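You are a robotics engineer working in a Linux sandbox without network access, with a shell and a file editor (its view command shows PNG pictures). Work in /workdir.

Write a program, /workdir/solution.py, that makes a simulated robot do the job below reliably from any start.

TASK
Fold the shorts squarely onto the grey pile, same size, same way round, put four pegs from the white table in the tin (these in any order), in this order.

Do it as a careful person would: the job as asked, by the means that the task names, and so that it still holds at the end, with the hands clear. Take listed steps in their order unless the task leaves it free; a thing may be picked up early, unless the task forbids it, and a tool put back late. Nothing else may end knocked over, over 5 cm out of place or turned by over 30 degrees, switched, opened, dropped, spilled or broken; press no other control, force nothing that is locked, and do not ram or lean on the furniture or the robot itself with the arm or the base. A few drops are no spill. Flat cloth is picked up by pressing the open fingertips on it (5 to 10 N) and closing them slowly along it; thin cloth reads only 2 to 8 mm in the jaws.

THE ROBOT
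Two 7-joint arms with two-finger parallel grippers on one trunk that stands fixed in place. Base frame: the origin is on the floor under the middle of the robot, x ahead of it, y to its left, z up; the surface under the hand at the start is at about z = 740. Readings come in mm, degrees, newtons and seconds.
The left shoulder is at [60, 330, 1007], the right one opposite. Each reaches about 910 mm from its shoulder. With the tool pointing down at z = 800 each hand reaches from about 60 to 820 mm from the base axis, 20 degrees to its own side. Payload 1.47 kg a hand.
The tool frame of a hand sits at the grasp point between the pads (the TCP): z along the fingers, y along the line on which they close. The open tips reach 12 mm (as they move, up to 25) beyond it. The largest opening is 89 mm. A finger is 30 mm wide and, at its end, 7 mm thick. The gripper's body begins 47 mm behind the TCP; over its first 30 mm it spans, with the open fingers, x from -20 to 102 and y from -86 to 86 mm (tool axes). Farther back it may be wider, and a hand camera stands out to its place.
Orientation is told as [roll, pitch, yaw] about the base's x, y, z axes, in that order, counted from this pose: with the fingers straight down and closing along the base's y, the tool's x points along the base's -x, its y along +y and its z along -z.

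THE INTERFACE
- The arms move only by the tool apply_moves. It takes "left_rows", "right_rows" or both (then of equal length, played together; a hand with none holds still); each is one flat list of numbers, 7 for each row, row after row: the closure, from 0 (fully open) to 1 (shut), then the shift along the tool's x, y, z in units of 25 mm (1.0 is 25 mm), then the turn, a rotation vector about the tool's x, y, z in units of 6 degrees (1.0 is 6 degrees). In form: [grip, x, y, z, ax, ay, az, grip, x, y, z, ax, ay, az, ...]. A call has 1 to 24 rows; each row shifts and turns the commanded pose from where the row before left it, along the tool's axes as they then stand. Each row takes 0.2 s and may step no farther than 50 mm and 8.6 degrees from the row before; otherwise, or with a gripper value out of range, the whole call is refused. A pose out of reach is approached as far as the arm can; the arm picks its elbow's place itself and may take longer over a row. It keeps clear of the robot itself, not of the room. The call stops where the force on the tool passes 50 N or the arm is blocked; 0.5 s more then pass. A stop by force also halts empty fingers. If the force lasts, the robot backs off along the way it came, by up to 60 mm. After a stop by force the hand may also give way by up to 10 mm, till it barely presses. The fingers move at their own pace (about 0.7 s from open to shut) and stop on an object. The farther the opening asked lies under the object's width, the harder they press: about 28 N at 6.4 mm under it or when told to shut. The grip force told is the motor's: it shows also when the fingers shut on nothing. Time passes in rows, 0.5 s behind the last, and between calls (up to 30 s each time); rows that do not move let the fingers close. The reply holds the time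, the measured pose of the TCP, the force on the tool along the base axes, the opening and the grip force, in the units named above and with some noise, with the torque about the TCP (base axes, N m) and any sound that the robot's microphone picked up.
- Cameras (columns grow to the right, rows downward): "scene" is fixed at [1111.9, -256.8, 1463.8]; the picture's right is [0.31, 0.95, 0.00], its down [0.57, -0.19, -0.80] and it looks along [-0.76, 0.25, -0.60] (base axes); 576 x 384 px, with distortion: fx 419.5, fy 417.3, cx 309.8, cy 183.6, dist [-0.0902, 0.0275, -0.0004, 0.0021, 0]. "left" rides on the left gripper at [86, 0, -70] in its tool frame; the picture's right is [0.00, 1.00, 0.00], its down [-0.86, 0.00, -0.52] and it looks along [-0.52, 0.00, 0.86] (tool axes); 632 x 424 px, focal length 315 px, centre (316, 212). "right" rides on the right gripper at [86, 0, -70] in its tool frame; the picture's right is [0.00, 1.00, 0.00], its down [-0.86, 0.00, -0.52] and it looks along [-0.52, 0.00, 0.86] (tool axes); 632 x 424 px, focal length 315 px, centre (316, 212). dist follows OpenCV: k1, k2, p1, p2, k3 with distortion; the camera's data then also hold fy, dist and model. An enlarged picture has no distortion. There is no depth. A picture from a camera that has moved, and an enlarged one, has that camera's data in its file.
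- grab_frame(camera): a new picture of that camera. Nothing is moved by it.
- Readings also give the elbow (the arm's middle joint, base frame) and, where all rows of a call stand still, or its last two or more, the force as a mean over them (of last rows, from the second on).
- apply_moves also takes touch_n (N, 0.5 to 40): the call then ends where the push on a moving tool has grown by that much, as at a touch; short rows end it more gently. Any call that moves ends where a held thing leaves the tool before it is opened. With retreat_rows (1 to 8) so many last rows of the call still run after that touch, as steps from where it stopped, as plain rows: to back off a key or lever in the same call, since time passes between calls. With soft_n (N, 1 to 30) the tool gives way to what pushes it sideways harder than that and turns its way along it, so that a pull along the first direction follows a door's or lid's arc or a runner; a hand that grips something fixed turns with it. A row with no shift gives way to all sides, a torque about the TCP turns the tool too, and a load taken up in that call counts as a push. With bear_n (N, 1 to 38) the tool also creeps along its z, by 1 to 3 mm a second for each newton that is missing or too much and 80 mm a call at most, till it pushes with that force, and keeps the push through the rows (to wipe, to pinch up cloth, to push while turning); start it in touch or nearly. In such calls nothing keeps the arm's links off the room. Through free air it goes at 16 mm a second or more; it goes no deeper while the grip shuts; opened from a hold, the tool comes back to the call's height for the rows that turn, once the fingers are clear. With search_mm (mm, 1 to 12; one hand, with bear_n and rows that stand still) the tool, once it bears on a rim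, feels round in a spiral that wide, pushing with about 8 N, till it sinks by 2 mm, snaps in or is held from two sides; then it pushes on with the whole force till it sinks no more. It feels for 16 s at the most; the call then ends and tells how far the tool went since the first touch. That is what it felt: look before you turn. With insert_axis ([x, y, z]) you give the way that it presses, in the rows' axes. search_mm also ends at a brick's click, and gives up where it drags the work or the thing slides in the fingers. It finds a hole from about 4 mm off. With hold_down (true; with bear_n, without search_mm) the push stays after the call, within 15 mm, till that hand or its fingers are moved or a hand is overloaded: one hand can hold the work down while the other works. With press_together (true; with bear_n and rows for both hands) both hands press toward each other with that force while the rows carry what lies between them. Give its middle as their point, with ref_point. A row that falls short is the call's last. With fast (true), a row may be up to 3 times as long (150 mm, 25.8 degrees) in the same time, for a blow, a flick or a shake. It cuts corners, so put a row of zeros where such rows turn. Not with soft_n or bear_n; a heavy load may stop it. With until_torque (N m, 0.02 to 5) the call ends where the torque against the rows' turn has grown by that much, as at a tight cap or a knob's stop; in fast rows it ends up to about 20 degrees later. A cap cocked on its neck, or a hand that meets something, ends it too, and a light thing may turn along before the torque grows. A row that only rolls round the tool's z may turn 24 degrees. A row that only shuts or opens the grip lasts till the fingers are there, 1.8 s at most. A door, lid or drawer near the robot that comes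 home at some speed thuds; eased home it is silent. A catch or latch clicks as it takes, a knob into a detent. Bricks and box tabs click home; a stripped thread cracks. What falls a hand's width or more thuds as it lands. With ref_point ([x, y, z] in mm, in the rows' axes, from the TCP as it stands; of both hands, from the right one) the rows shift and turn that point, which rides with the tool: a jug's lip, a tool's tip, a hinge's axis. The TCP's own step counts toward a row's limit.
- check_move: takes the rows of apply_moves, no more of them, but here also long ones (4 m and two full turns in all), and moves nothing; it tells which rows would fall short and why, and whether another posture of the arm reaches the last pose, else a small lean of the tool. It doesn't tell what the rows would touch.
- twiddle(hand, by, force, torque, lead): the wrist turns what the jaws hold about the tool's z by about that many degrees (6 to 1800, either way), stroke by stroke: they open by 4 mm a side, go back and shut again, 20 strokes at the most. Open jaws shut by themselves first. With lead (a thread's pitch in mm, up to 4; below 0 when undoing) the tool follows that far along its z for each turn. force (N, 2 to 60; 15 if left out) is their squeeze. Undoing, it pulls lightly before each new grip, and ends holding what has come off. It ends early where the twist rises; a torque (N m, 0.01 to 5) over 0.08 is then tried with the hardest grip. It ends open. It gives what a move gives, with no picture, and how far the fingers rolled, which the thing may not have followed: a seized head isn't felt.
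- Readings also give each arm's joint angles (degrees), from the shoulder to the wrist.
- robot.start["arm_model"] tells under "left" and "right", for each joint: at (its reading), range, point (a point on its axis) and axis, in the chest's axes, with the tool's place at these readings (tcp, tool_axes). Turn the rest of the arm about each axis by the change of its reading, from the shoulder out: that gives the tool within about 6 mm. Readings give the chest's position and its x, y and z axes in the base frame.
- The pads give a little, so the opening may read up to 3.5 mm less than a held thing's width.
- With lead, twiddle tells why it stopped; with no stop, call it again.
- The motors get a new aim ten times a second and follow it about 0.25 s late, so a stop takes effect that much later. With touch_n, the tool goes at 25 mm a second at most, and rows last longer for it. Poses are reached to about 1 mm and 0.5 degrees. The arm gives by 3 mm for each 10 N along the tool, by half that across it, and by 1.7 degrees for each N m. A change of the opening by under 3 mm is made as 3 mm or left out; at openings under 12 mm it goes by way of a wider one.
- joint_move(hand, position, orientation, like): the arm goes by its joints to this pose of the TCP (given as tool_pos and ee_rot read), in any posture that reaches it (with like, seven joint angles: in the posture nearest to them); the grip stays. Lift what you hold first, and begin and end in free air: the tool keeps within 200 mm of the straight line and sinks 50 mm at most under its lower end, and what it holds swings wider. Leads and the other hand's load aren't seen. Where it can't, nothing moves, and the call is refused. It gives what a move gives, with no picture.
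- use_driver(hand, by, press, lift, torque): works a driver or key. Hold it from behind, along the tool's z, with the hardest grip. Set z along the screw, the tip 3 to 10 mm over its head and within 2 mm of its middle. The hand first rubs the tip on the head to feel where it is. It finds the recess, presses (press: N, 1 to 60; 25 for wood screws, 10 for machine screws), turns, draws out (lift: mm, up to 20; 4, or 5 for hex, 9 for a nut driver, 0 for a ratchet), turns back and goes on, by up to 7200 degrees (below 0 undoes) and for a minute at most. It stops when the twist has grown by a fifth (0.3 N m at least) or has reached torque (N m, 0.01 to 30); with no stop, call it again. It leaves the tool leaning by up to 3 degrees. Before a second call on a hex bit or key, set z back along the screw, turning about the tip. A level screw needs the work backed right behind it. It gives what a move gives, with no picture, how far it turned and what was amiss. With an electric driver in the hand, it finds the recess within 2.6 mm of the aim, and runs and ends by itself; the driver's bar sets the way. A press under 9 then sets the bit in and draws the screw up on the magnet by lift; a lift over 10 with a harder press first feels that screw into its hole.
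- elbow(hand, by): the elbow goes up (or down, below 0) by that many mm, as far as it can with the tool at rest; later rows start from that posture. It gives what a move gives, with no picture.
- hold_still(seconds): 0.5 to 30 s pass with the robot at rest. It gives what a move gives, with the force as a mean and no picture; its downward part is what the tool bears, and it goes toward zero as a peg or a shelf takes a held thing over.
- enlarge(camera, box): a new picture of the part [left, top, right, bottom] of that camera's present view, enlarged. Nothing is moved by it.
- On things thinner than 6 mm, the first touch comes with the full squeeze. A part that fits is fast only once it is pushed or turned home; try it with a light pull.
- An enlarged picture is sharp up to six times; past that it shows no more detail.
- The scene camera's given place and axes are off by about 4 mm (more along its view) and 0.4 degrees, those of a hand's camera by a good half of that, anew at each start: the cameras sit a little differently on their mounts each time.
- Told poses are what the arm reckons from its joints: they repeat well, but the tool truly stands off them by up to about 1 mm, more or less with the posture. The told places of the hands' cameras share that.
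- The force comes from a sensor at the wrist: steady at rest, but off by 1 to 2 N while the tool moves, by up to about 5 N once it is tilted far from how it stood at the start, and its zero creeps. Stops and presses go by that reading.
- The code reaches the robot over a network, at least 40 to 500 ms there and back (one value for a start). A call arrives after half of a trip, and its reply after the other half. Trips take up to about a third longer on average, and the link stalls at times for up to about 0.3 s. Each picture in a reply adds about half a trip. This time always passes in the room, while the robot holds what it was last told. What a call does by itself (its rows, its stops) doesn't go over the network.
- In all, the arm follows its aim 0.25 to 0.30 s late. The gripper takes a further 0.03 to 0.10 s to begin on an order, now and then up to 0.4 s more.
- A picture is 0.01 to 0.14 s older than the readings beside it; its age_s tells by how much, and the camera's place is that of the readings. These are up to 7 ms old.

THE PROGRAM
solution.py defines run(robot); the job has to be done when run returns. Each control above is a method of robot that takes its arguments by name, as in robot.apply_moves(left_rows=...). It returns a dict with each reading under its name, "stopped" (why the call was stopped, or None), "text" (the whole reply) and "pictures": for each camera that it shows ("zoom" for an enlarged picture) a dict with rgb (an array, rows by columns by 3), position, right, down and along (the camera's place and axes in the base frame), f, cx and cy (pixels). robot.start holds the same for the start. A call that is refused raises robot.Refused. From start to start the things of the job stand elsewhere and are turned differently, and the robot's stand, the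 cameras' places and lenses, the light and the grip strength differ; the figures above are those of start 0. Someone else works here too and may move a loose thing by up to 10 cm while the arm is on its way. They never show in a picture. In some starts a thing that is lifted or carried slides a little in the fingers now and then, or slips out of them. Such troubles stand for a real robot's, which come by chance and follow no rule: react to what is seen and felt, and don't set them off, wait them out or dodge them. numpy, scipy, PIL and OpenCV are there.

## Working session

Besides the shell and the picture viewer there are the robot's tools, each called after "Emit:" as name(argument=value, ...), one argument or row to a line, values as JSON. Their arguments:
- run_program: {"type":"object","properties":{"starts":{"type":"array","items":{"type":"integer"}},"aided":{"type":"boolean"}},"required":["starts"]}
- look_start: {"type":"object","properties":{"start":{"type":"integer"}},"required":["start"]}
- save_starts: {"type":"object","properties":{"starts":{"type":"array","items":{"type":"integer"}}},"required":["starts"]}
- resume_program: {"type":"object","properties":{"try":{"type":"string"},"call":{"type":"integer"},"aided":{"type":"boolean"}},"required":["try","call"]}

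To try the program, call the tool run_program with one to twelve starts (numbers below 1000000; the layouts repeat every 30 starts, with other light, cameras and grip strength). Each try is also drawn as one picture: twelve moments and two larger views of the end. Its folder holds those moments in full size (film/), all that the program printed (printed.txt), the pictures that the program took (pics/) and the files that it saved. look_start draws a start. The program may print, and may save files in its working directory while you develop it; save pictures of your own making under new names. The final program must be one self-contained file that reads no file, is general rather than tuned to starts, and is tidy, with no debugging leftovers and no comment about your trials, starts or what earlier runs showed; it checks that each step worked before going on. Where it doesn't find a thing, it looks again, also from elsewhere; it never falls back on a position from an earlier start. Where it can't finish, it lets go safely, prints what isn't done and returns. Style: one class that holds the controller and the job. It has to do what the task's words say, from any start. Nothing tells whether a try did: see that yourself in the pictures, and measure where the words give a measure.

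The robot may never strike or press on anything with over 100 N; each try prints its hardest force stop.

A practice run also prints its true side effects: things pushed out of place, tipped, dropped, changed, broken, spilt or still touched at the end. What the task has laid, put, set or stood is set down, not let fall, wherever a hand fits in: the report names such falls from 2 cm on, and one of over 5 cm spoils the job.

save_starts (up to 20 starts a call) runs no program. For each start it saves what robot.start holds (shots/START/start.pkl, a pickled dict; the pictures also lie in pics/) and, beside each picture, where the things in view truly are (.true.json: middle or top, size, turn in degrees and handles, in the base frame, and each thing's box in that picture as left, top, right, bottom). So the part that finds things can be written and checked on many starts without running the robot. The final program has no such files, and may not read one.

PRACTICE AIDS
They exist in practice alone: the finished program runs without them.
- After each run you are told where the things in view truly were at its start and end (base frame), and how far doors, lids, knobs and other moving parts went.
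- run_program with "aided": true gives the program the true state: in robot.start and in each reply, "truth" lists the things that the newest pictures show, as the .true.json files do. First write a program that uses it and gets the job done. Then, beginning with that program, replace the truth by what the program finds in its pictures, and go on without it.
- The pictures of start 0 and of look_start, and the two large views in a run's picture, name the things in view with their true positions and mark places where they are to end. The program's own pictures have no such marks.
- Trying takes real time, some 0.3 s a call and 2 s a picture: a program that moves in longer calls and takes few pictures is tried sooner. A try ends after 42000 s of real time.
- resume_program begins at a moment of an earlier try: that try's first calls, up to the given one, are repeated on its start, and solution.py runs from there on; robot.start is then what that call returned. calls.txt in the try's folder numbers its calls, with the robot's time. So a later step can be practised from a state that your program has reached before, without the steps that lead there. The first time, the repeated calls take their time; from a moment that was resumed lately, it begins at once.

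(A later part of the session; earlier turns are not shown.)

View /workdir/tmp/a.png

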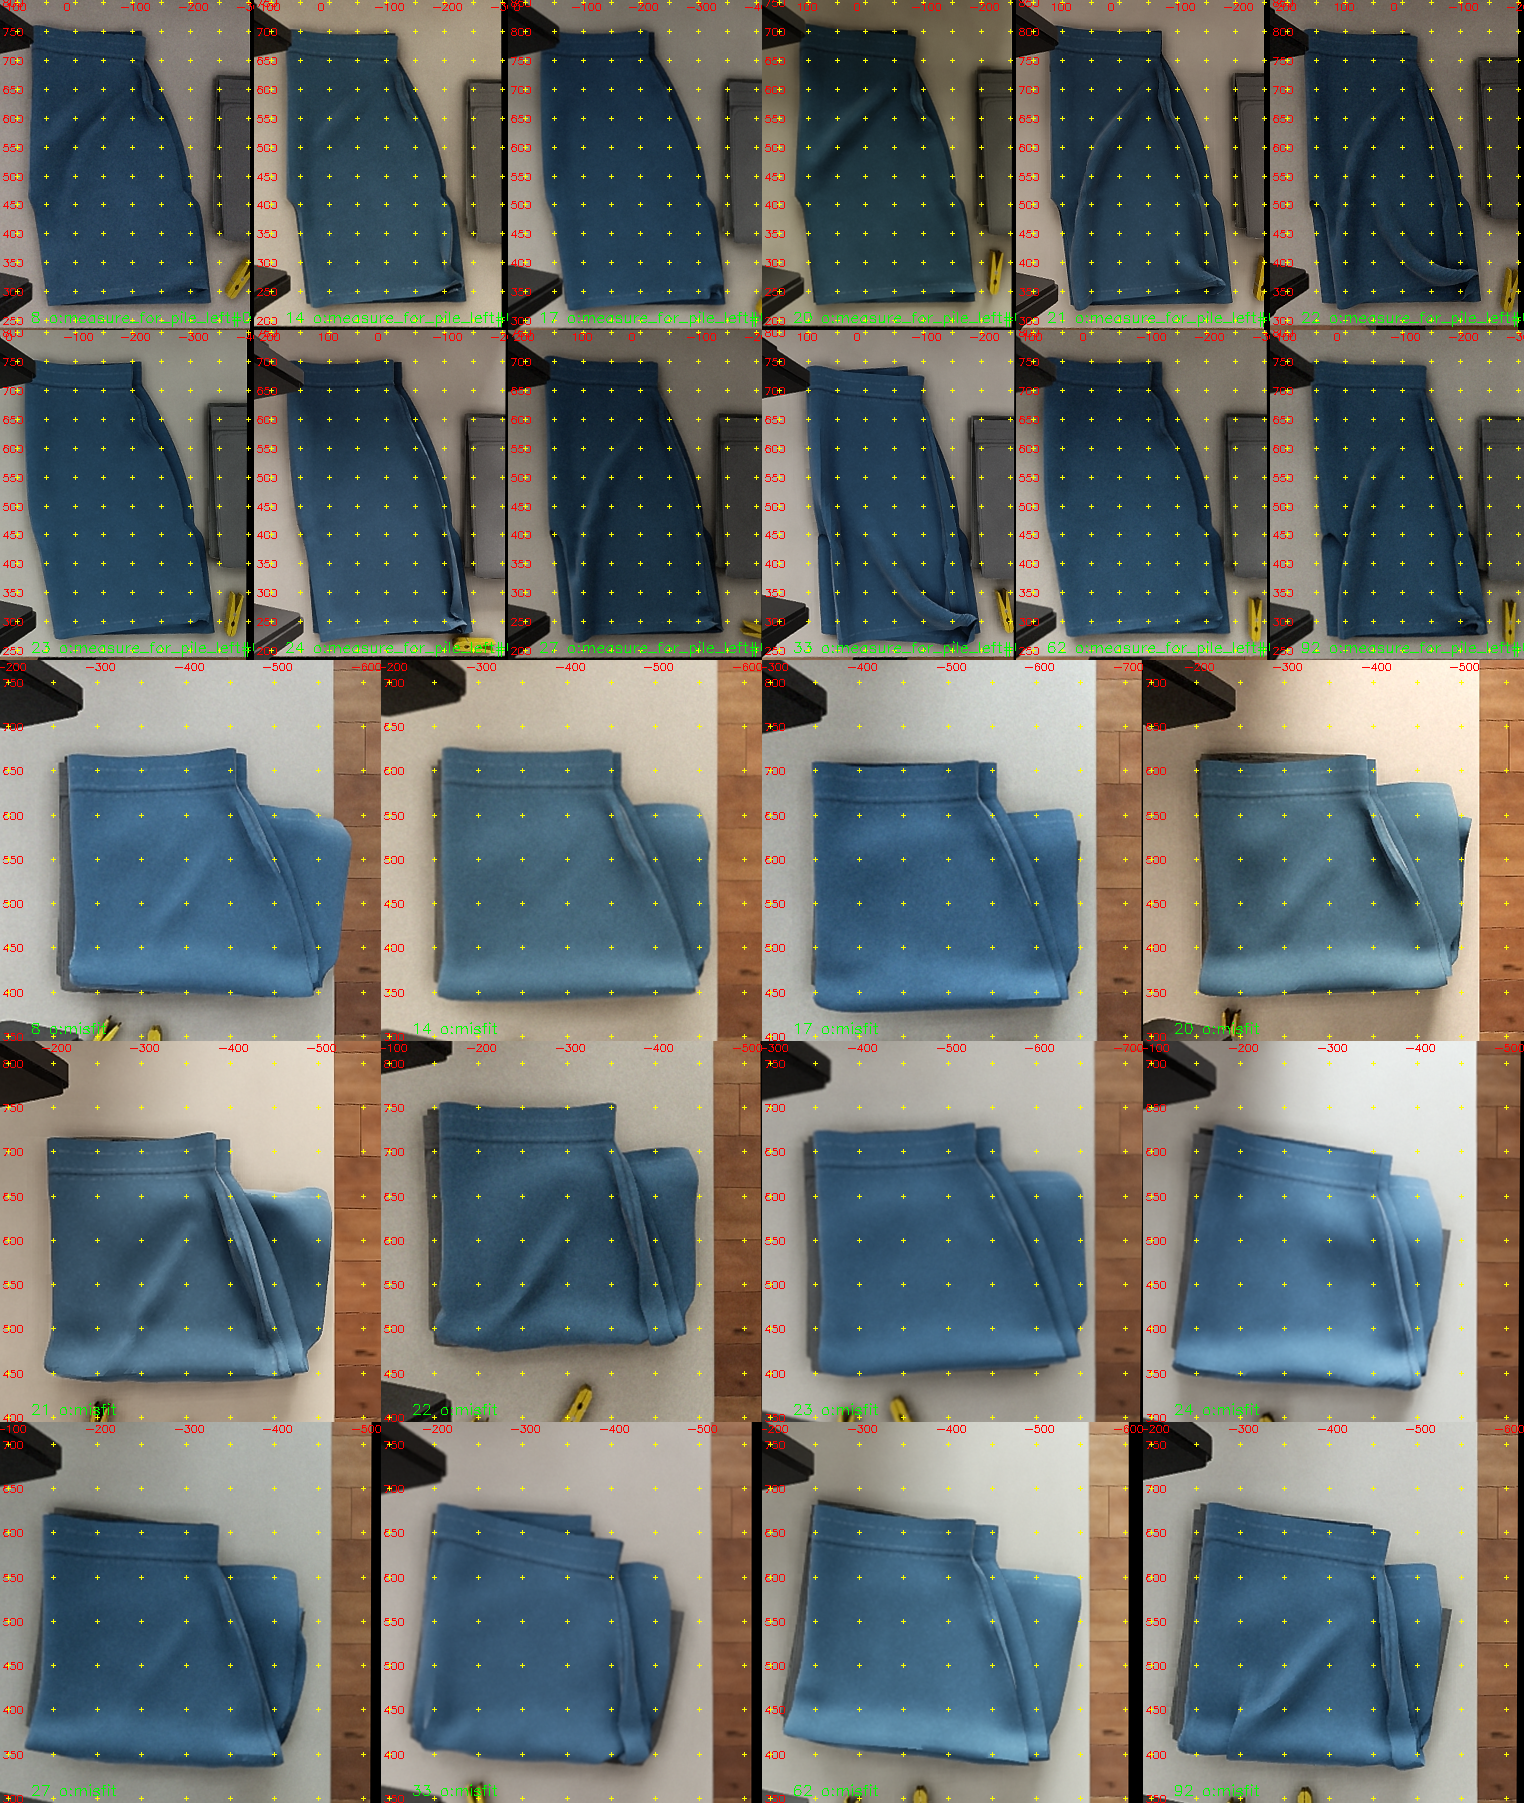

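```bash
cd /workdir; cat src/wrap.py; ls runs/018_start14 | head -80; grep -n "" runs/018_start14/log.txt | sed -n '/scan/,$p' | cut -c1-260 | head -150
```

```text
# ======== development wrapper
import pickle, time, traceback
class Proxy:
    def __init__(s, r):
        s.r=r; s.start=r.start; s.Refused=r.Refused; s.f=open('log.txt','w'); s.n=0; s.tag=''
    def log(s,*a): print(*a,file=s.f,flush=True)
    def __getattr__(s,name):
        fn=getattr(s.r,name)
        def call(**kw):
            s.n+=1
            who='>'.join(f.name for f in traceback.extract_stack()[:-1] if 'solution' in f.filename and f.name not in ('run','go','look','swing','travel','<listcomp>','<dictcomp>','inner'))[-40:]
            try: l=fn(**kw)
            except s.Refused as e: s.log(f'[{s.n}] {who} REFUSED',e); raise
            if name=='grab_frame':
                pickle.dump((l['pictures'][kw['camera']],l.get('truth'),s.last.get(kw['camera']+'_finger_gap') if hasattr(s,'last') and isinstance(s.last,dict) else 89),open(f"{who.split('>')[-1]}_{kw['camera']}_{s.n}.pkl",'wb'))
                s.log(f'[{s.n}] {who} pic',kw['camera'])
                for S in l.get('truth') or []:
                    if S['name']=='blue shorts': s.log('      T shorts',np.array(S['own_corners']).astype(int).tolist(),S['neck'],S['top_z'])
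                    elif S['name'] in('tin','peg','folded grey shorts'): s.log('      T',S['name'][:6],S['centre'],S['yaw'],S['tilt'])
                return l
            if 'left_tool_pos' not in l: s.log(f'[{s.n}] {who} {name}',l['text'][:300]); return l
            s.last=l
            hs=[h for h in HANDS if h+'_rows' in kw or kw.get('hand')==h]
            def tip(h):
                R=Rotation.from_euler('xyz',l[h+'_ee_rot'],degrees=True).as_matrix()@TOOL_DOWN
                return np.round(np.array(l[h+'_tool_pos'])+tip_offset(R)).astype(int).tolist()
            s.log(f"[{s.n}] {who} {'JM ' if name=='joint_move' else ''}t={l['time']:.1f}",(l['stopped'] or '')[:90],*[f"| {h[0]} {tip(h)} f={np.round(l[h+'_ft_force']).astype(int).tolist()} gap={l[h+'_finger_gap']} q={np.round(l[h+'_joint angles']).astype(int).tolist()}".replace(', ',',') for h in hs],*[f'!! {k[:11]}: {str(v)[:120]}' for k,v in l.items() if 'reach' in k or 'sound' in k or 'heard' in k])
            return l
        return call
    last=None
def brief(v):
    if isinstance(v,dict): return {k:brief(x) for k,x in v.items() if k not in('outline',)}
    if isinstance(v,(list,tuple)): return [brief(x) for x in v]
    if isinstance(v,np.ndarray): return np.round(v,1).tolist()
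    return round(float(v),1) if isinstance(v,(float,np.floating)) else v
def traced(cls,names):
    for n in names:
        if not hasattr(cls,n): continue
        def mk(n,f):
            def inner(self,*a,**k):
                r=f(self,*a,**k); self.robot.log('   =',n,brief(r)); return r
            return inner
        setattr(cls,n,mk(n,getattr(cls,n)))
def run(robot):
    p=Proxy(robot); st,v=VAR.get(tuple(robot.start['left_tool_pos'][:2]),(None,{})); p.log('start',st,v)
    cls=type('D',(Dev if 'Dev' in globals() else Job,),{'V':v})
    traced(cls,['find_flat_shorts','find_tin','find_pile','corner_grip','side_grip','touches_tin','measure_for_pile','loose_pegs','misfit','pick_peg','set_down','take_crease'])
    cls(p).run()
calls.txt
film
film.png
fold_onto_pile_left_47.pkl
fold_onto_pile_right_48.pkl
locate_tin_left_100.pkl
locate_tin_left_121.pkl
locate_tin_left_128.pkl
locate_tin_left_154.pkl
locate_tin_left_180.pkl
locate_tin_left_206.pkl
locate_tin_left_6.pkl
locate_tin_left_86.pkl
log.txt
measure_for_pile_left_39.pkl
measure_for_pile_right_40.pkl
misfit_right_54.pkl
peek_left_33.pkl
peek_left_51.pkl
peek_right_34.pkl
pick_peg_left_108.pkl
pick_peg_left_115.pkl
pick_peg_left_148.pkl
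pick_peg_left_174.pkl
pick_peg_left_200.pkl
pick_peg_left_79.pkl
pick_peg_left_93.pkl
pick_peg_right_64.pkl
pics
printed.txt
scan_left_131.pkl
scan_left_134.pkl
scan_left_157.pkl
scan_left_160.pkl
scan_left_183.pkl
scan_left_186.pkl
scan_left_57.pkl
scan_right_138.pkl
scan_right_141.pkl
scan_right_144.pkl
scan_right_164.pkl
scan_right_167.pkl
scan_right_170.pkl
scan_right_190.pkl
scan_right_193.pkl
scan_right_196.pkl
scan_right_61.pkl
solution.py
survey_left_22.pkl
survey_left_3.pkl
survey_right_23.pkl
survey_right_4.pkl
167:[55] gather_pegs>scan JM t=119.4  | l [432,350,1063] f=[0,0,0] gap=88.8 q=[10,-31,-2,130,-21,71,65]
168:[56] gather_pegs>scan t=120.4  | l [432,350,1063] f=[0,0,0] gap=88.8 q=[10,-31,-2,130,-21,71,65]
169:[57] gather_pegs>scan pic left
170:      T shorts [[523, -547, 774], [555, -553, 760], [621, -460, 773], [618, -448, 791]] [619.0, -262.0, 780.0] 808.0
171:      T peg [242.0, -333.0, 748.0] -9.0 0
172:      T peg [211.0, 457.0, 748.0] 98.0 0
173:      T peg [239.0, -461.0, 748.0] 45.0 0
174:      T peg [293.0, 411.0, 748.0] 173.0 0
175:      T folded [477.0, -402.0, 764.0] -88.0 0
176:      T tin [461.0, 455.0, 762.0] -90.0 0
177:      T folded [482.0, -395.0, 748.0] -91.0 0
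178:   = find_tin {'centre': [458.5, 455.0], 'size': [118.0, 117.0], 'yaw': -90.0, 'whole': True}
179:   = loose_pegs [{'centre': [209.0, 457.9], 'size': [69.2, 19.7], 'yaw': -82.8, 'whole': True}, {'centre': [293.2, 410.9], 'size': [66.1, 18.4], 'yaw': -7.3, 'whole': True}]
180:[58] gather_pegs>park JM t=123.1  | l [390,514,1023] f=[0,0,0] gap=88.8 q=[-29,-31,0,136,0,60,1]
181:[59] gather_pegs>scan JM t=126.7  | r [319,-341,1063] f=[0,0,1] gap=88.8 q=[-2,-63,0,148,0,73,0]
182:[60] gather_pegs>scan t=127.6  | r [319,-341,1063] f=[0,0,1] gap=88.8 q=[-2,-63,0,148,0,73,0]
183:[61] gather_pegs>scan pic right
184:      T shorts [[523, -547, 774], [555, -553, 760], [621, -460, 773], [618, -448, 791]] [619.0, -262.0, 780.0] 808.0
185:      T peg [242.0, -333.0, 748.0] -9.0 0
186:      T peg [211.0, 457.0, 748.0] 98.0 0
187:      T peg [239.0, -461.0, 748.0] 45.0 0
188:      T peg [293.0, 411.0, 748.0] 173.0 0
189:      T tin [461.0, 455.0, 762.0] -90.0 0
190:      T folded [477.0, -402.0, 764.0] -88.0 0
191:      T folded [482.0, -395.0, 748.0] -91.0 0
192:   = find_tin None
193:   = loose_pegs [{'centre': [235.5, -464.5], 'size': [65.1, 19.8], 'yaw': 45.9, 'whole': True}, {'centre': [238.0, -332.7], 'size': [62.7, 19.0], 'yaw': -8.8, 'whole': True}]
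194:[62] gather_pegs>pick_peg>hover JM t=132.5  | r [235,-464,867] f=[0,0,0] gap=88.8 q=[-134,111,125,160,-62,122,-18]
195:[63] gather_pegs>pick_peg>hover t=133.4  | r [236,-464,867] f=[0,0,0] gap=60.0 q=[-134,109,125,160,-62,120,-19]
196:[64] gather_pegs>pick_peg pic right
197:      T shorts [[523, -547, 774], [555, -553, 760], [621, -460, 773], [618, -448, 791]] [619.0, -262.0, 780.0] 808.0
198:      T peg [242.0, -333.0, 748.0] -9.0 0
199:      T peg [211.0, 457.0, 748.0] 98.0 0
200:      T peg [239.0, -461.0, 748.0] 45.0 0
201:      T peg [293.0, 411.0, 748.0] 173.0 0
202:      T folded [477.0, -402.0, 764.0] -88.0 0
203:      T folded [482.0, -395.0, 748.0] -91.0 0
204:      T tin [461.0, 455.0, 762.0] -90.0 0
205:   = find_tin None
206:   = loose_pegs [{'centre': [238.0, -461.0], 'size': [72.1, 19.8], 'yaw': 45.1, 'whole': True}, {'centre': [224.9, -326.2], 'size': [38.3, 14.1], 'yaw': -21.5, 'whole': False}]
207:[65] gather_pegs>pick_peg t=135.4  | r [242,-461,765] f=[-1,0,1] gap=35.5 q=[-142,100,98,161,-78,107,-24]
208:[66] gather_pegs>pick_peg t=137.0  | r [240,-460,746] f=[0,0,0] gap=35.5 q=[-144,98,93,162,-82,104,-25]
209:[67] gather_pegs>pick_peg t=138.8  | r [240,-460,746] f=[0,0,3] gap=16.8 q=[-144,98,93,162,-82,104,-26]
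210:[68] gather_pegs>pick_peg t=140.1  | r [244,-464,872] f=[0,0,0] gap=16.8 q=[-135,94,120,153,-56,111,-21]
211:   = pick_peg True
212:[69] gather_pegs>lay_aside REFUSED it found no way there; nothing moved
213:[70] gather_pegs>lay_aside t=143.4  | r [344,31,846] f=[0,0,0] gap=16.8 q=[-23,24,78,126,-29,53,73]
214:[71] gather_pegs>lay_aside>set_down t=144.5  | r [344,32,758] f=[0,1,0] gap=16.8 q=[-8,32,60,128,-43,43,82]
215:[72] gather_pegs>lay_aside>set_down t=145.7  | r [344,31,749] f=[0,0,0] gap=16.8 q=[-7,33,58,128,-44,42,83]
216:[73] gather_pegs>lay_aside>set_down t=147.5 stopped in row 5 (right hand): the force on the tool changed by as much as was asked; the  | r [344,32,744] f=[0,0,0] gap=16.8 q=[-6,34,58,128,-45,41,84]
217:[74] gather_pegs>lay_aside>set_down t=148.6  | r [344,31,744] f=[0,0,1] gap=28.3 q=[-6,34,58,128,-45,41,84]
218:[75] gather_pegs>lay_aside>set_down t=150.0  | r [344,31,863] f=[0,0,0] gap=28.3 q=[-26,21,82,126,-26,54,72]
219:   = set_down True
220:[76] gather_pegs>park JM t=152.7  | r [390,-514,1024] f=[0,0,0] gap=28.3 q=[-29,-31,0,136,0,60,1]
221:[77] gather_pegs>pick_peg>hover JM t=156.2  | l [208,462,867] f=[0,0,0] gap=88.8 q=[-152,90,125,162,-51,104,111]
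222:[78] gather_pegs>pick_peg>hover t=157.7  | l [208,461,867] f=[0,-1,0] gap=60.0 q=[-152,89,125,162,-51,104,111]
223:[79] gather_pegs>pick_peg pic left
224:      T shorts [[523, -547, 774], [555, -553, 760], [621, -460, 773], [618, -448, 791]] [619.0, -262.0, 780.0] 808.0
225:      T peg [345.0, 31.0, 748.0] 0.0 0
226:      T peg [211.0, 457.0, 748.0] 98.0 0
227:      T peg [293.0, 411.0, 748.0] 173.0 0
228:      T peg [242.0, -333.0, 748.0] -9.0 0
229:      T tin [461.0, 455.0, 762.0] -90.0 0
230:      T folded [477.0, -402.0, 764.0] -88.0 0
231:      T folded [482.0, -395.0, 748.0] -91.0 0
232:   = find_tin None
233:   = loose_pegs [{'centre': [291.6, 408.7], 'size': [72.2, 19.6], 'yaw': -7.7, 'whole': True}, {'centre': [208.7, 455.3], 'size': [71.9, 18.6], 'yaw': -82.2, 'whole': True}]
234:[80] gather_pegs>pick_peg t=160.5  | l [211,468,763] f=[0,-1,0] gap=35.5 q=[-149,84,98,162,-69,95,111]
235:[81] gather_pegs>pick_peg t=162.1  | l [208,465,748] f=[0,-1,0] gap=35.5 q=[-150,84,95,163,-72,93,111]
236:[82] gather_pegs>pick_peg t=163.4  | l [208,465,748] f=[-2,-2,10] gap=16.8 q=[-150,84,94,163,-72,93,111]
237:[83] gather_pegs>pick_peg t=164.9  | l [216,471,867] f=[0,-1,-1] gap=16.8 q=[-145,83,120,154,-48,104,113]
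238:   = pick_peg True
239:[84] gather_pegs>put_in_tin>locate_tin REFUSED it found no way there; nothing moved
240:[85] gather_pegs>put_in_tin>locate_tin t=168.6  | l [424,454,923] f=[0,0,-1] gap=16.8 q=[-114,95,120,147,-79,92,32]
241:[86] gather_pegs>put_in_tin>locate_tin pic left
242:      T shorts [[523, -547, 774], [555, -553, 760], [621, -460, 773], [618, -448, 791]] [619.0, -262.0, 780.0] 808.0
243:      T peg [345.0, 31.0, 748.0] 0.0 0
244:      T peg [436.0, 455.0, 928.0] 0.0 30
245:      T peg [293.0, 411.0, 748.0] 173.0 0
246:      T peg [242.0, -333.0, 748.0] -9.0 0
247:      T tin [461.0, 455.0, 762.0] -90.0 0
248:      T folded [477.0, -402.0, 764.0] -88.0 0
249:      T folded [482.0, -395.0, 748.0] -91.0 0
250:   = find_tin {'centre': [458.5, 456.5], 'size': [119.0, 117.0], 'yaw': -90.0, 'whole': True}
251:[87] gather_pegs>put_in_tin>set_down t=170.6  | l [458,476,794] f=[0,0,-1] gap=16.8 q=[-100,88,99,130,-83,96,32]
252:[88] gather_pegs>put_in_tin>set_down t=173.5 stopped in row 9 (left hand): the force on the tool changed by as much as was asked; the c | l [459,475,755] f=[-1,-1,0] gap=16.8 q=[-100,90,93,131,-88,92,32]
253:[89] gather_pegs>put_in_tin>set_down t=174.6  | l [459,475,755] f=[-1,-1,0] gap=28.3 q=[-100,90,93,131,-88,92,32]
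254:[90] gather_pegs>put_in_tin>set_down t=176.0  | l [458,474,868] f=[0,0,-1] gap=28.3 q=[-98,84,108,127,-74,101,32]
255:   = set_down True
256:[91] gather_pegs>pick_peg>hover JM t=177.6  | l [293,411,868] f=[0,-1,0] gap=28.3 q=[-124,92,122,158,-61,103,30]
257:[92] gather_pegs>pick_peg>hover t=179.0  | l [293,412,866] f=[0,0,0] gap=60.5 q=[-124,92,122,158,-61,103,30]
258:[93] gather_pegs>pick_peg pic left
259:      T shorts [[523, -547, 774], [555, -553, 760], [621, -460, 773], [618, -448, 791]] [619.0, -262.0, 780.0] 808.0
260:      T peg [345.0, 31.0, 748.0] 0.0 0
261:      T peg [460.0, 475.0, 752.0] 0.0 0
262:      T peg [293.0, 411.0, 748.0] 173.0 0
263:      T peg [242.0, -333.0, 748.0] -9.0 0
264:      T tin [461.0, 455.0, 762.0] -90.0 0
265:      T folded [477.0, -402.0, 764.0] -88.0 0
266:      T folded [482.0, -395.0, 748.0] -91.0 0
267:   = find_tin None
268:   = loose_pegs [{'centre': [291.2, 411.9], 'size': [70.9, 17.7], 'yaw': -7.4, 'whole': True}]
269:[94] gather_pegs>pick_peg t=181.0  | l [297,411,765] f=[0,0,0] gap=36.0 q=[-127,92,98,162,-80,97,28]
270:[95] gather_pegs>pick_peg t=182.8  | l [295,413,745] f=[0,-1,0] gap=36.0 q=[-128,92,93,163,-85,95,27]
271:[96] gather_pegs>pick_peg t=184.6  | l [295,411,745] f=[0,-1,3] gap=16.8 q=[-128,92,93,163,-85,95,27]
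272:[97] gather_pegs>pick_peg t=186.2  | l [299,411,872] f=[0,0,0] gap=16.8 q=[-121,90,121,154,-58,105,30]
273:   = pick_peg True
274:[98] gather_pegs>put_in_tin>locate_tin REFUSED it found no way there; nothing moved
275:[99] gather_pegs>put_in_tin>locate_tin t=188.0  | l [424,457,923] f=[0,0,-1] gap=16.8 q=[-116,93,120,147,-78,90,32]
276:[100] gather_pegs>put_in_tin>locate_tin pic left
277:      T shorts [[523, -547, 774], [555, -553, 760], [621, -460, 773], [618, -448, 791]] [619.0, -262.0, 780.0] 808.0
278:      T peg [345.0, 31.0, 748.0] 0.0 0
279:      T peg [460.0, 475.0, 752.0] 0.0 0
280:      T peg [435.0, 457.0, 931.0] 180.0 24
281:      T peg [242.0, -333.0, 748.0] -9.0 0
282:      T tin [461.0, 455.0, 762.0] -90.0 0
283:      T folded [477.0, -402.0, 764.0] -88.0 0
284:      T folded [482.0, -395.0, 748.0] -91.0 0
285:   = find_tin {'centre': [458.5, 456.5], 'size': [119.0, 117.0], 'yaw': -90.0, 'whole': True}
286:[101] gather_pegs>put_in_tin>set_down t=190.0  | l [458,437,794] f=[0,-1,0] gap=16.8 q=[-97,84,98,133,-81,92,37]
287:[102] gather_pegs>put_in_tin>set_down t=192.5  | l [459,438,753] f=[0,0,0] gap=16.8 q=[-97,86,92,134,-86,89,37]
288:[103] gather_pegs>put_in_tin>set_down t=194.2 stopped in row 4 (left hand): the force on the tool changed by as much as was asked; the c | l [459,438,750] f=[-1,-1,0] gap=16.8 q=[-97,86,91,134,-86,88,37]
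289:[104] gather_pegs>put_in_tin>set_down t=195.3  | l [459,438,750] f=[-1,-1,0] gap=28.3 q=[-97,86,91,134,-86,88,37]
290:[105] gather_pegs>put_in_tin>set_down t=196.8  | l [458,438,867] f=[0,0,0] gap=28.3 q=[-96,80,108,129,-71,97,36]
291:   = set_down True
292:[106] gather_pegs>pick_peg>hover REFUSED it found no way there; nothing moved
293:[107] gather_pegs>pick_peg>hover t=201.0  | l [258,-233,863] f=[0,0,-1] gap=56.4 q=[24,52,76,99,-79,82,111] !! left hand o: row 16 (row 16: the arm would meet the other arm; short by 14.0 mm and 1.0 degrees)
294:[108] gather_pegs>pick_peg pic left
295:      T shorts [[523, -547, 774], [555, -553, 760], [621, -460, 773], [618, -448, 791]] [619.0, -262.0, 780.0] 808.0
296:      T peg [345.0, 31.0, 748.0] 0.0 0
297:      T peg [460.0, 475.0, 752.0] 0.0 0
298:      T peg [460.0, 438.0, 752.0] -180.0 0
299:      T peg [242.0, -333.0, 748.0] -9.0 0
300:      T folded [477.0, -402.0, 764.0] -88.0 0
301:      T folded [482.0, -395.0, 748.0] -91.0 0
302:   = find_tin None
303:   = loose_pegs [{'centre': [239.4, -330.3], 'size': [71.7, 19.9], 'yaw': -8.9, 'whole': True}]
304:[109] gather_pegs>pick_peg t=202.5  | l [258,-232,863] f=[0,0,-1] gap=51.6 q=[23,52,77,100,-79,82,111] !! left hand o: row 1 (row 1: the arm would meet the other arm; short by 43.0 mm and 1.0 degrees)
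305:[110] gather_pegs>pick_peg t=203.9  | l [258,-234,861] f=[0,0,-1] gap=35.5 q=[24,52,76,100,-79,82,111] !! left hand o: row 1 (row 1: the arm would meet the other arm; short by 4.0 mm and 0.0 degrees)
306:[111] gather_pegs>pick_peg t=204.9  | l [258,-234,861] f=[0,0,-2] gap=35.5 q=[24,52,76,100,-79,82,111] !! left hand o: row 1 (row 1: the arm would meet the other arm; short by 5.0 mm and 0.0 degrees)
307:[112] gather_pegs>pick_peg t=205.8  | l [258,-234,861] f=[0,0,-1] gap=35.5 q=[24,52,76,100,-79,82,111] !! left hand o: row 1 (row 1: the arm would meet the other arm; short by 44.0 mm and 0.0 degrees)
308:   = pick_peg False
309:[113] gather_pegs>pick_peg>hover JM t=209.2  | l [344,31,867] f=[0,0,0] gap=35.5 q=[37,-5,9,136,1,49,45]
310:[114] gather_pegs>pick_peg>hover t=210.2  | l [344,30,866] f=[0,0,0] gap=59.5 q=[37,-5,9,136,1,49,46]
311:[115] gather_pegs>pick_peg pic left
312:      T shorts [[523, -547, 774], [555, -553, 760], [621, -460, 773], [618, -448, 791]] [619.0, -262.0, 780.0] 808.0
313:      T peg [345.0, 31.0, 748.0] 0.0 0
314:      T peg [460.0, 475.0, 752.0] 0.0 0
315:      T peg [460.0, 438.0, 752.0] -180.0 0
316:      T peg [242.0, -333.0, 748.0] -9.0 0
```

```bash
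cd /workdir; sed -n '/scan/,$p' runs/018_start24/log.txt | grep -v "T shorts\|T folded\|T tin\|find_tin" | cut -c1-220 | head -120
```

```text
[36] gather_pegs>scan JM t=79.7  | l [430,440,1063] f=[0,0,0] gap=88.7 q=[-10,-28,3,128,-18,69,62]
[37] gather_pegs>scan t=80.6  | l [430,440,1063] f=[0,0,0] gap=88.7 q=[-10,-28,3,128,-18,69,62]
[38] gather_pegs>scan pic left
      T peg [440.0, 560.0, 748.0] -97.0 0
      T peg [258.0, -230.0, 748.0] -165.0 0
      T peg [363.0, 558.0, 748.0] -157.0 0
      T peg [207.0, -150.0, 748.0] -93.0 0
   = loose_pegs [{'centre': [363.7, 561.1], 'size': [70.8, 18.7], 'yaw': 21.5, 'whole': True}, {'centre': [440.6, 564.3], 'size': [68.2, 20.7], 'yaw': 82.0, 'whole': True}]
[39] gather_pegs>scan JM t=84.7  | r [313,-259,1063] f=[0,0,0] gap=88.7 q=[16,-62,0,148,0,72,0]
[40] gather_pegs>scan t=85.6  | r [313,-259,1063] f=[0,0,0] gap=88.7 q=[16,-62,0,148,0,72,0]
[41] gather_pegs>scan pic right
      T peg [440.0, 560.0, 748.0] -97.0 0
      T peg [258.0, -230.0, 748.0] -165.0 0
      T peg [363.0, 558.0, 748.0] -157.0 0
      T peg [207.0, -150.0, 748.0] -93.0 0
   = loose_pegs [{'centre': [206.5, -151.0], 'size': [72.0, 21.0], 'yaw': 87.9, 'whole': True}, {'centre': [260.3, -231.0], 'size': [67.2, 19.0], 'yaw': 15.6, 'whole': True}]
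[42] gather_pegs>park JM t=87.8  | r [391,-515,1024] f=[0,0,0] gap=88.7 q=[-29,-30,0,136,0,60,1]
[43] gather_pegs>pick_peg>hover JM t=90.3  | l [364,561,867] f=[0,0,0] gap=88.7 q=[-35,-11,-2,142,0,49,-15]
[44] gather_pegs>pick_peg>hover t=91.2  | l [364,561,867] f=[0,0,0] gap=59.5 q=[-35,-11,-2,142,0,49,-16]
[45] gather_pegs>pick_peg pic left
      T peg [440.0, 560.0, 748.0] -97.0 0
      T peg [258.0, -230.0, 748.0] -165.0 0
      T peg [363.0, 558.0, 748.0] -157.0 0
      T peg [207.0, -150.0, 748.0] -93.0 0
   = loose_pegs [{'centre': [365.2, 559.8], 'size': [71.8, 17.8], 'yaw': 22.4, 'whole': True}, {'centre': [441.4, 562.0], 'size': [72.2, 18.4], 'yaw': 82.7, 'whole': True}]
[46] gather_pegs>pick_peg t=93.1  | l [365,561,766] f=[0,0,0] gap=36.4 q=[-34,3,-3,147,0,29,-14]
[47] gather_pegs>pick_peg t=94.8  | l [365,560,743] f=[0,0,0] gap=36.4 q=[-34,7,-3,148,0,25,-15]
[48] gather_pegs>pick_peg t=96.5  | l [365,559,743] f=[0,0,0] gap=16.7 q=[-34,7,-3,148,0,25,-14]
[49] gather_pegs>pick_peg t=98.0  | l [365,560,873] f=[0,0,0] gap=16.7 q=[-34,-12,-3,142,-1,50,-14]
   = pick_peg True
[50] gather_pegs>put_in_tin>locate_tin JM t=100.0  | l [530,567,922] f=[0,0,0] gap=16.7 q=[-27,0,-2,128,12,32,-26]
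[51] gather_pegs>put_in_tin>locate_tin pic left
      T peg [537.0, 567.0, 930.0] -169.0 22
      T peg [258.0, -230.0, 748.0] -165.0 0
      T peg [440.0, 560.0, 748.0] -97.0 0
      T peg [207.0, -150.0, 748.0] -93.0 0
[52] gather_pegs>put_in_tin>set_down t=102.5  | l [561,587,796] f=[0,0,0] gap=16.3 q=[-25,28,-3,105,2,48,-17]
[53] gather_pegs>put_in_tin>set_down t=105.8  | l [561,588,752] f=[0,0,0] gap=16.3 q=[-26,32,-1,106,1,42,-17]
[54] gather_pegs>put_in_tin>set_down t=107.4 stopped in row 5 (left hand): the force on the tool changed by as much as was asked; the c | l [561,589,748] f=[0,0,1] gap=16.3 q=[-26,33,-1,106,1,42,-17]
[55] gather_pegs>put_in_tin>set_down t=108.5  | l [561,589,748] f=[0,0,0] gap=28.6 q=[-26,33,-1,106,1,42,-17]
[56] gather_pegs>put_in_tin>set_down t=109.8  | l [560,588,867] f=[0,0,0] gap=28.6 q=[-26,22,-1,101,1,57,-17]
   = set_down True
[57] gather_pegs>pick_peg>hover JM t=111.9  | l [440,565,867] f=[0,0,1] gap=28.6 q=[-30,1,-2,128,0,50,51]
[58] gather_pegs>pick_peg>hover t=113.3  | l [441,564,867] f=[0,0,0] gap=60.5 q=[-30,1,-2,129,0,50,50]
[59] gather_pegs>pick_peg pic left
      T peg [556.0, 587.0, 752.0] -169.0 0
      T peg [258.0, -230.0, 748.0] -165.0 0
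      T peg [440.0, 560.0, 748.0] -97.0 0
      T peg [207.0, -150.0, 748.0] -93.0 0
   = loose_pegs [{'centre': [441.4, 563.5], 'size': [71.2, 19.1], 'yaw': 82.9, 'whole': True}]
[60] gather_pegs>pick_peg t=115.1  | l [441,564,764] f=[0,0,0] gap=36.4 q=[-29,14,-2,133,1,34,51]
[61] gather_pegs>pick_peg t=116.8  | l [441,563,743] f=[0,0,0] gap=36.4 q=[-29,17,-2,134,1,30,51]
[62] gather_pegs>pick_peg t=118.5  | l [441,564,743] f=[0,0,0] gap=16.7 q=[-29,17,-2,133,1,30,51]
[63] gather_pegs>pick_peg t=120.0  | l [440,563,874] f=[0,0,0] gap=16.7 q=[-28,1,-4,128,0,52,51]
   = pick_peg True
[64] gather_pegs>put_in_tin>locate_tin JM t=122.3  | l [531,565,923] f=[0,0,0] gap=16.7 q=[-25,-1,-3,128,12,32,-26]
[65] gather_pegs>put_in_tin>locate_tin pic left
      T peg [556.0, 587.0, 752.0] -169.0 0
      T peg [537.0, 565.0, 931.0] -168.0 22
      T peg [207.0, -150.0, 748.0] -93.0 0
      T peg [258.0, -230.0, 748.0] -165.0 0
[66] gather_pegs>put_in_tin>set_down t=124.2  | l [568,551,793] f=[0,0,0] gap=16.7 q=[-25,27,1,107,0,47,-12]
[67] gather_pegs>put_in_tin>set_down t=126.8  | l [569,552,752] f=[0,0,0] gap=16.7 q=[-25,31,1,108,0,42,-12]
[68] gather_pegs>put_in_tin>set_down t=128.4 stopped in row 5 (left hand): the force on the tool changed by as much as was asked; the c | l [569,552,747] f=[0,0,0] gap=16.7 q=[-24,32,1,108,0,41,-12]
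[69] gather_pegs>put_in_tin>set_down t=129.5  | l [569,552,747] f=[0,0,0] gap=28.6 q=[-24,32,1,108,0,41,-12]
[70] gather_pegs>put_in_tin>set_down t=130.8  | l [568,551,866] f=[0,0,-1] gap=28.6 q=[-24,20,1,103,0,57,-12]
   = set_down True
[71] gather_pegs>pick_peg>hover JM t=133.4  | l [207,-151,867] f=[0,0,0] gap=28.6 q=[65,11,9,117,-2,52,-18]
[72] gather_pegs>pick_peg>hover t=134.8  | l [207,-151,867] f=[0,0,0] gap=60.5 q=[65,11,9,116,-2,52,-18]
[73] gather_pegs>pick_peg pic left
      T peg [556.0, 587.0, 752.0] -169.0 0
      T peg [566.0, 551.0, 752.0] -169.0 0
      T peg [207.0, -150.0, 748.0] -93.0 0
      T peg [258.0, -230.0, 748.0] -165.0 0
   = loose_pegs [{'centre': [206.0, -151.5], 'size': [71.2, 19.5], 'yaw': 87.1, 'whole': True}, {'centre': [257.8, -231.4], 'size': [72.4, 19.1], 'yaw': 14.9, 'whole': False}]
[74] gather_pegs>pick_peg t=136.6  | l [206,-151,765] f=[0,0,0] gap=36.4 q=[65,22,8,120,-5,38,-16]
[75] gather_pegs>pick_peg t=138.2  | l [206,-151,743] f=[0,0,0] gap=36.4 q=[65,25,8,121,-6,35,-16]
[76] gather_pegs>pick_peg t=140.3  | l [206,-152,743] f=[0,0,1] gap=16.7 q=[65,25,8,120,-6,35,-15]
[77] gather_pegs>pick_peg t=141.8  | l [206,-152,873] f=[0,0,0] gap=16.7 q=[63,11,11,115,-2,54,-18]
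   = pick_peg True
[78] gather_pegs>put_in_tin>locate_tin JM t=144.6 stopped (left hand): the held thing left the tool; the commanded pose is now the measured  | l [596,433,914] f=[1,2,0] gap=0.0 q=[7,12,-12,109,-20,55,85] !! heard: thud
[79] gather_pegs>put_in_tin>locate_tin t=145.9  | l [572,534,922] f=[0,0,0] gap=0.0 q=[2,16,-18,103,-19,62,95]
[80] gather_pegs>put_in_tin>locate_tin pic left
      T peg [556.0, 587.0, 752.0] -169.0 0
      T peg [566.0, 551.0, 752.0] -169.0 0
      T peg [775.0, 527.0, 748.0] -21.0 90
      T peg [258.0, -230.0, 748.0] -165.0 0
[81] gather_pegs>pick_peg>hover JM t=149.3  | l [262,-231,867] f=[0,-1,0] gap=0.0 q=[74,28,-4,92,2,61,85]
[82] gather_pegs>pick_peg>hover t=151.0  | l [259,-232,867] f=[0,0,0] gap=59.8 q=[74,28,-4,92,2,60,85]
[83] gather_pegs>pick_peg pic left
      T peg [556.0, 587.0, 752.0] -169.0 0
      T peg [566.0, 551.0, 752.0] -169.0 0
      T peg [775.0, 527.0, 748.0] -21.0 90
      T peg [258.0, -230.0, 748.0] -165.0 0
   = loose_pegs [{'centre': [261.2, -230.7], 'size': [69.9, 18.4], 'yaw': 15.2, 'whole': True}]
[84] gather_pegs>pick_peg t=153.1  | l [261,-230,765] f=[0,0,0] gap=36.0 q=[73,36,-3,96,2,48,84]
[85] gather_pegs>pick_peg t=154.8  | l [261,-231,744] f=[0,0,0] gap=36.0 q=[73,39,-3,96,2,45,84]
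[86] gather_pegs>pick_peg t=156.4  | l [261,-231,744] f=[0,0,3] gap=16.7 q=[73,39,-3,96,2,45,84]
[87] gather_pegs>pick_peg t=157.9  | l [261,-229,872] f=[0,0,0] gap=16.7 q=[72,28,-3,91,2,61,84]
   = pick_peg True
[88] gather_pegs>put_in_tin>locate_tin JM t=161.0  | l [571,537,922] f=[0,0,0] gap=16.3 q=[-1,16,-15,103,-20,62,96]
[89] gather_pegs>put_in_tin>locate_tin pic left
      T peg [556.0, 587.0, 752.0] -169.0 0
      T peg [566.0, 551.0, 752.0] -169.0 0
      T peg [775.0, 527.0, 748.0] -21.0 90
      T peg [570.0, 542.0, 928.0] -79.0 21
[90] gather_pegs>put_in_tin>set_down t=163.6  | l [544,571,795] f=[0,0,0] gap=16.3 q=[-15,24,-12,111,7,45,70]
[91] gather_pegs>put_in_tin>set_down t=166.3  | l [543,569,769] f=[0,0,0] gap=16.3 q=[-16,27,-12,112,8,41,70]
[92] gather_pegs>put_in_tin>set_down t=167.9 stopped in row 5 (left hand): the force on the tool changed by as much as was asked; the c | l [545,569,765] f=[0,0,1] gap=16.3 q=[-16,28,-11,112,8,41,70]
[93] gather_pegs>put_in_tin>set_down t=169.0  | l [545,569,765] f=[0,0,0] gap=28.6 q=[-16,28,-11,112,8,41,70]
[94] gather_pegs>put_in_tin>set_down t=170.2  | l [543,570,882] f=[0,0,0] gap=28.6 q=[-14,17,-14,106,5,57,72]
   = set_down True
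[95] gather_pegs>locate_tin JM t=173.0  | l [528,565,923] f=[0,0,0] gap=28.6 q=[-21,-1,-7,128,12,32,-26]
[96] gather_pegs>locate_tin pic left
      T peg [556.0, 587.0, 752.0] -169.0 0
      T peg [566.0, 551.0, 752.0] -169.0 0
      T peg [775.0, 527.0, 748.0] -21.0 90
      T peg [545.0, 564.0, 768.0] -79.0 0
[97] gather_pegs>scan JM t=175.9  | l [430,440,1063] f=[0,0,0] gap=28.6 q=[-10,-28,3,128,-18,69,63]
[98] gather_pegs>scan t=177.4  | l [430,440,1063] f=[0,0,0] gap=88.7 q=[-10,-28,3,128,-18,69,63]
```

```bash
cd /workdir; for s in 20 92 8 23 62 21 22 27 33 17; do echo == $s; sed -n '/scan/,$p' runs/018_start$s/log.txt | grep  "= pick_peg\|= set_down\|left the tool\|scan pic\|!!" | cut -c1-200 | sed 's/gather_pegs>//' | tr '\n' ';' | cut -c1-1500; echo; done
```

```text
== 20
[58] scan pic left;[62] scan pic right;[64] pick_peg>hover t=120.4  | r [214,204,896] f=[0,0,-1] gap=65.5 q=[13,10,61,129,-38,22,42] !! right hand : row 12 (row 12: the arm would meet the other arm; short by 20.0 mm and 2.0 deg;[69] pick_peg t=125.6  | r [196,283,793] f=[0,0,-1] gap=16.5 q=[39,36,38,112,-68,18,52] !! right hand : row 2 (row 2: the arm would meet the other arm; short by 24.0 mm and 0.0 degrees);   = pick_peg True;   = set_down True;   = pick_peg True;   = set_down True;   = pick_peg True;   = set_down False;   = set_down False;   = set_down True;   = pick_peg True;   = set_down True;   = pick_peg True;   = set_down True;[144] scan pic left;[147] scan pic left;[151] scan pic right;[154] scan pic right;[157] scan pic right;   = pick_peg True;   = set_down True;

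== 92
[39] scan pic left;[43] scan pic right;   = pick_peg True;   = set_down True;   = pick_peg True;   = set_down True;   = pick_peg True;   = set_down True;   = pick_peg True;   = set_down True;   = pick_peg False;[112] scan pic left;[115] scan pic left;[119] scan pic right;[122] scan pic right;[125] scan pic right;   = pick_peg True;   = set_down True;

== 8
[59] scan pic left;[63] scan pic right;   = pick_peg True;   = set_down True;   = pick_peg False;   = pick_peg True;   = set_down True;   = pick_peg True;   = set_down True;   = pick_peg True;[121] put_in_tin>locate_tin JM t=213.1 stopped (left hand): the held thing left the tool; the commanded pose is now the measured  | l [567,74,918] f=[0,-1,2] gap=0.0 q=[28,16,2,102,-14,57,;   = pick_peg True;   = set_down True;[142] scan pic left;[145] scan pic left;[149] scan pic right;[152] scan pic right;[155] scan pic right;   = pick_peg True;   = set_down True;

== 23
[72] scan pic left;[76] scan pic right;   = pick_peg True;   = set_down True;   = pick_peg True;   = set_down True;   = pick_peg True;   = set_down True;   = pick_peg True;   = set_down True;   = pick_peg True;   = set_down True;   = pick_peg True;   = set_down True;   = pick_peg True;   = set_down False;   = set_down True;

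== 62
[39] scan pic left;[43] scan pic right;   = pick_peg True;   = set_down True;   = pick_peg True;   = set_down True;   = pick_peg True;   = set_down True;[93] pick_peg t=179.8 stopped in row 4 (left hand): the held thing left the tool; the commanded pose is now the  | l [299,-285,845] f=[0,0,0] gap=0.0 q=[68,43,2,71,-1,66,68];   = pick_peg False;   = pick_peg True;   = set_down True;[112] scan pic left;[115] scan pic left;[119] scan pic right;[122] scan pic right;[125] scan pic right;   = pick_peg True;   = set_down True;

== 21
[58] scan pic left;[62] scan pic right;   = pick_peg True;   = set_down True;   = pick_peg True;   = set_down True;   = pick_peg True;   = set_down True;   = pick_peg True;   = set_down True;   = pick_peg True;   = set_down True;

== 22
[58] scan pic left;[61] scan pic right;   = pick_peg True;   = set_down True;   = pick_peg True;   = set_down True;   = pick_peg True;   = set_down True;   = pick_peg True;   = set_down True;

== 27
[38] scan pic left;[41] scan pic right;   = pick_peg True;   = set_down True;   = pick_peg True;   = set_down True;   = pick_peg True;   = set_down True;   = pick_peg True;   = set_down True;

== 33
[38] scan pic left;[42] scan pic right;   = pick_peg True;   = set_down True;   = pick_peg True;   = set_down True;   = pick_peg True;   = set_down True;   = pick_peg True;   = set_down True;   = pick_peg True;   = set_down True;

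== 17
[38] scan pic left;[42] scan pic right;   = pick_peg True;   = set_down True;   = pick_peg True;   = set_down True;   = pick_peg True;   = set_down True;   = pick_peg True;   = set_down True;   = pick_peg True;   = set_down True;   = pick_peg True;   = set_down True;
```

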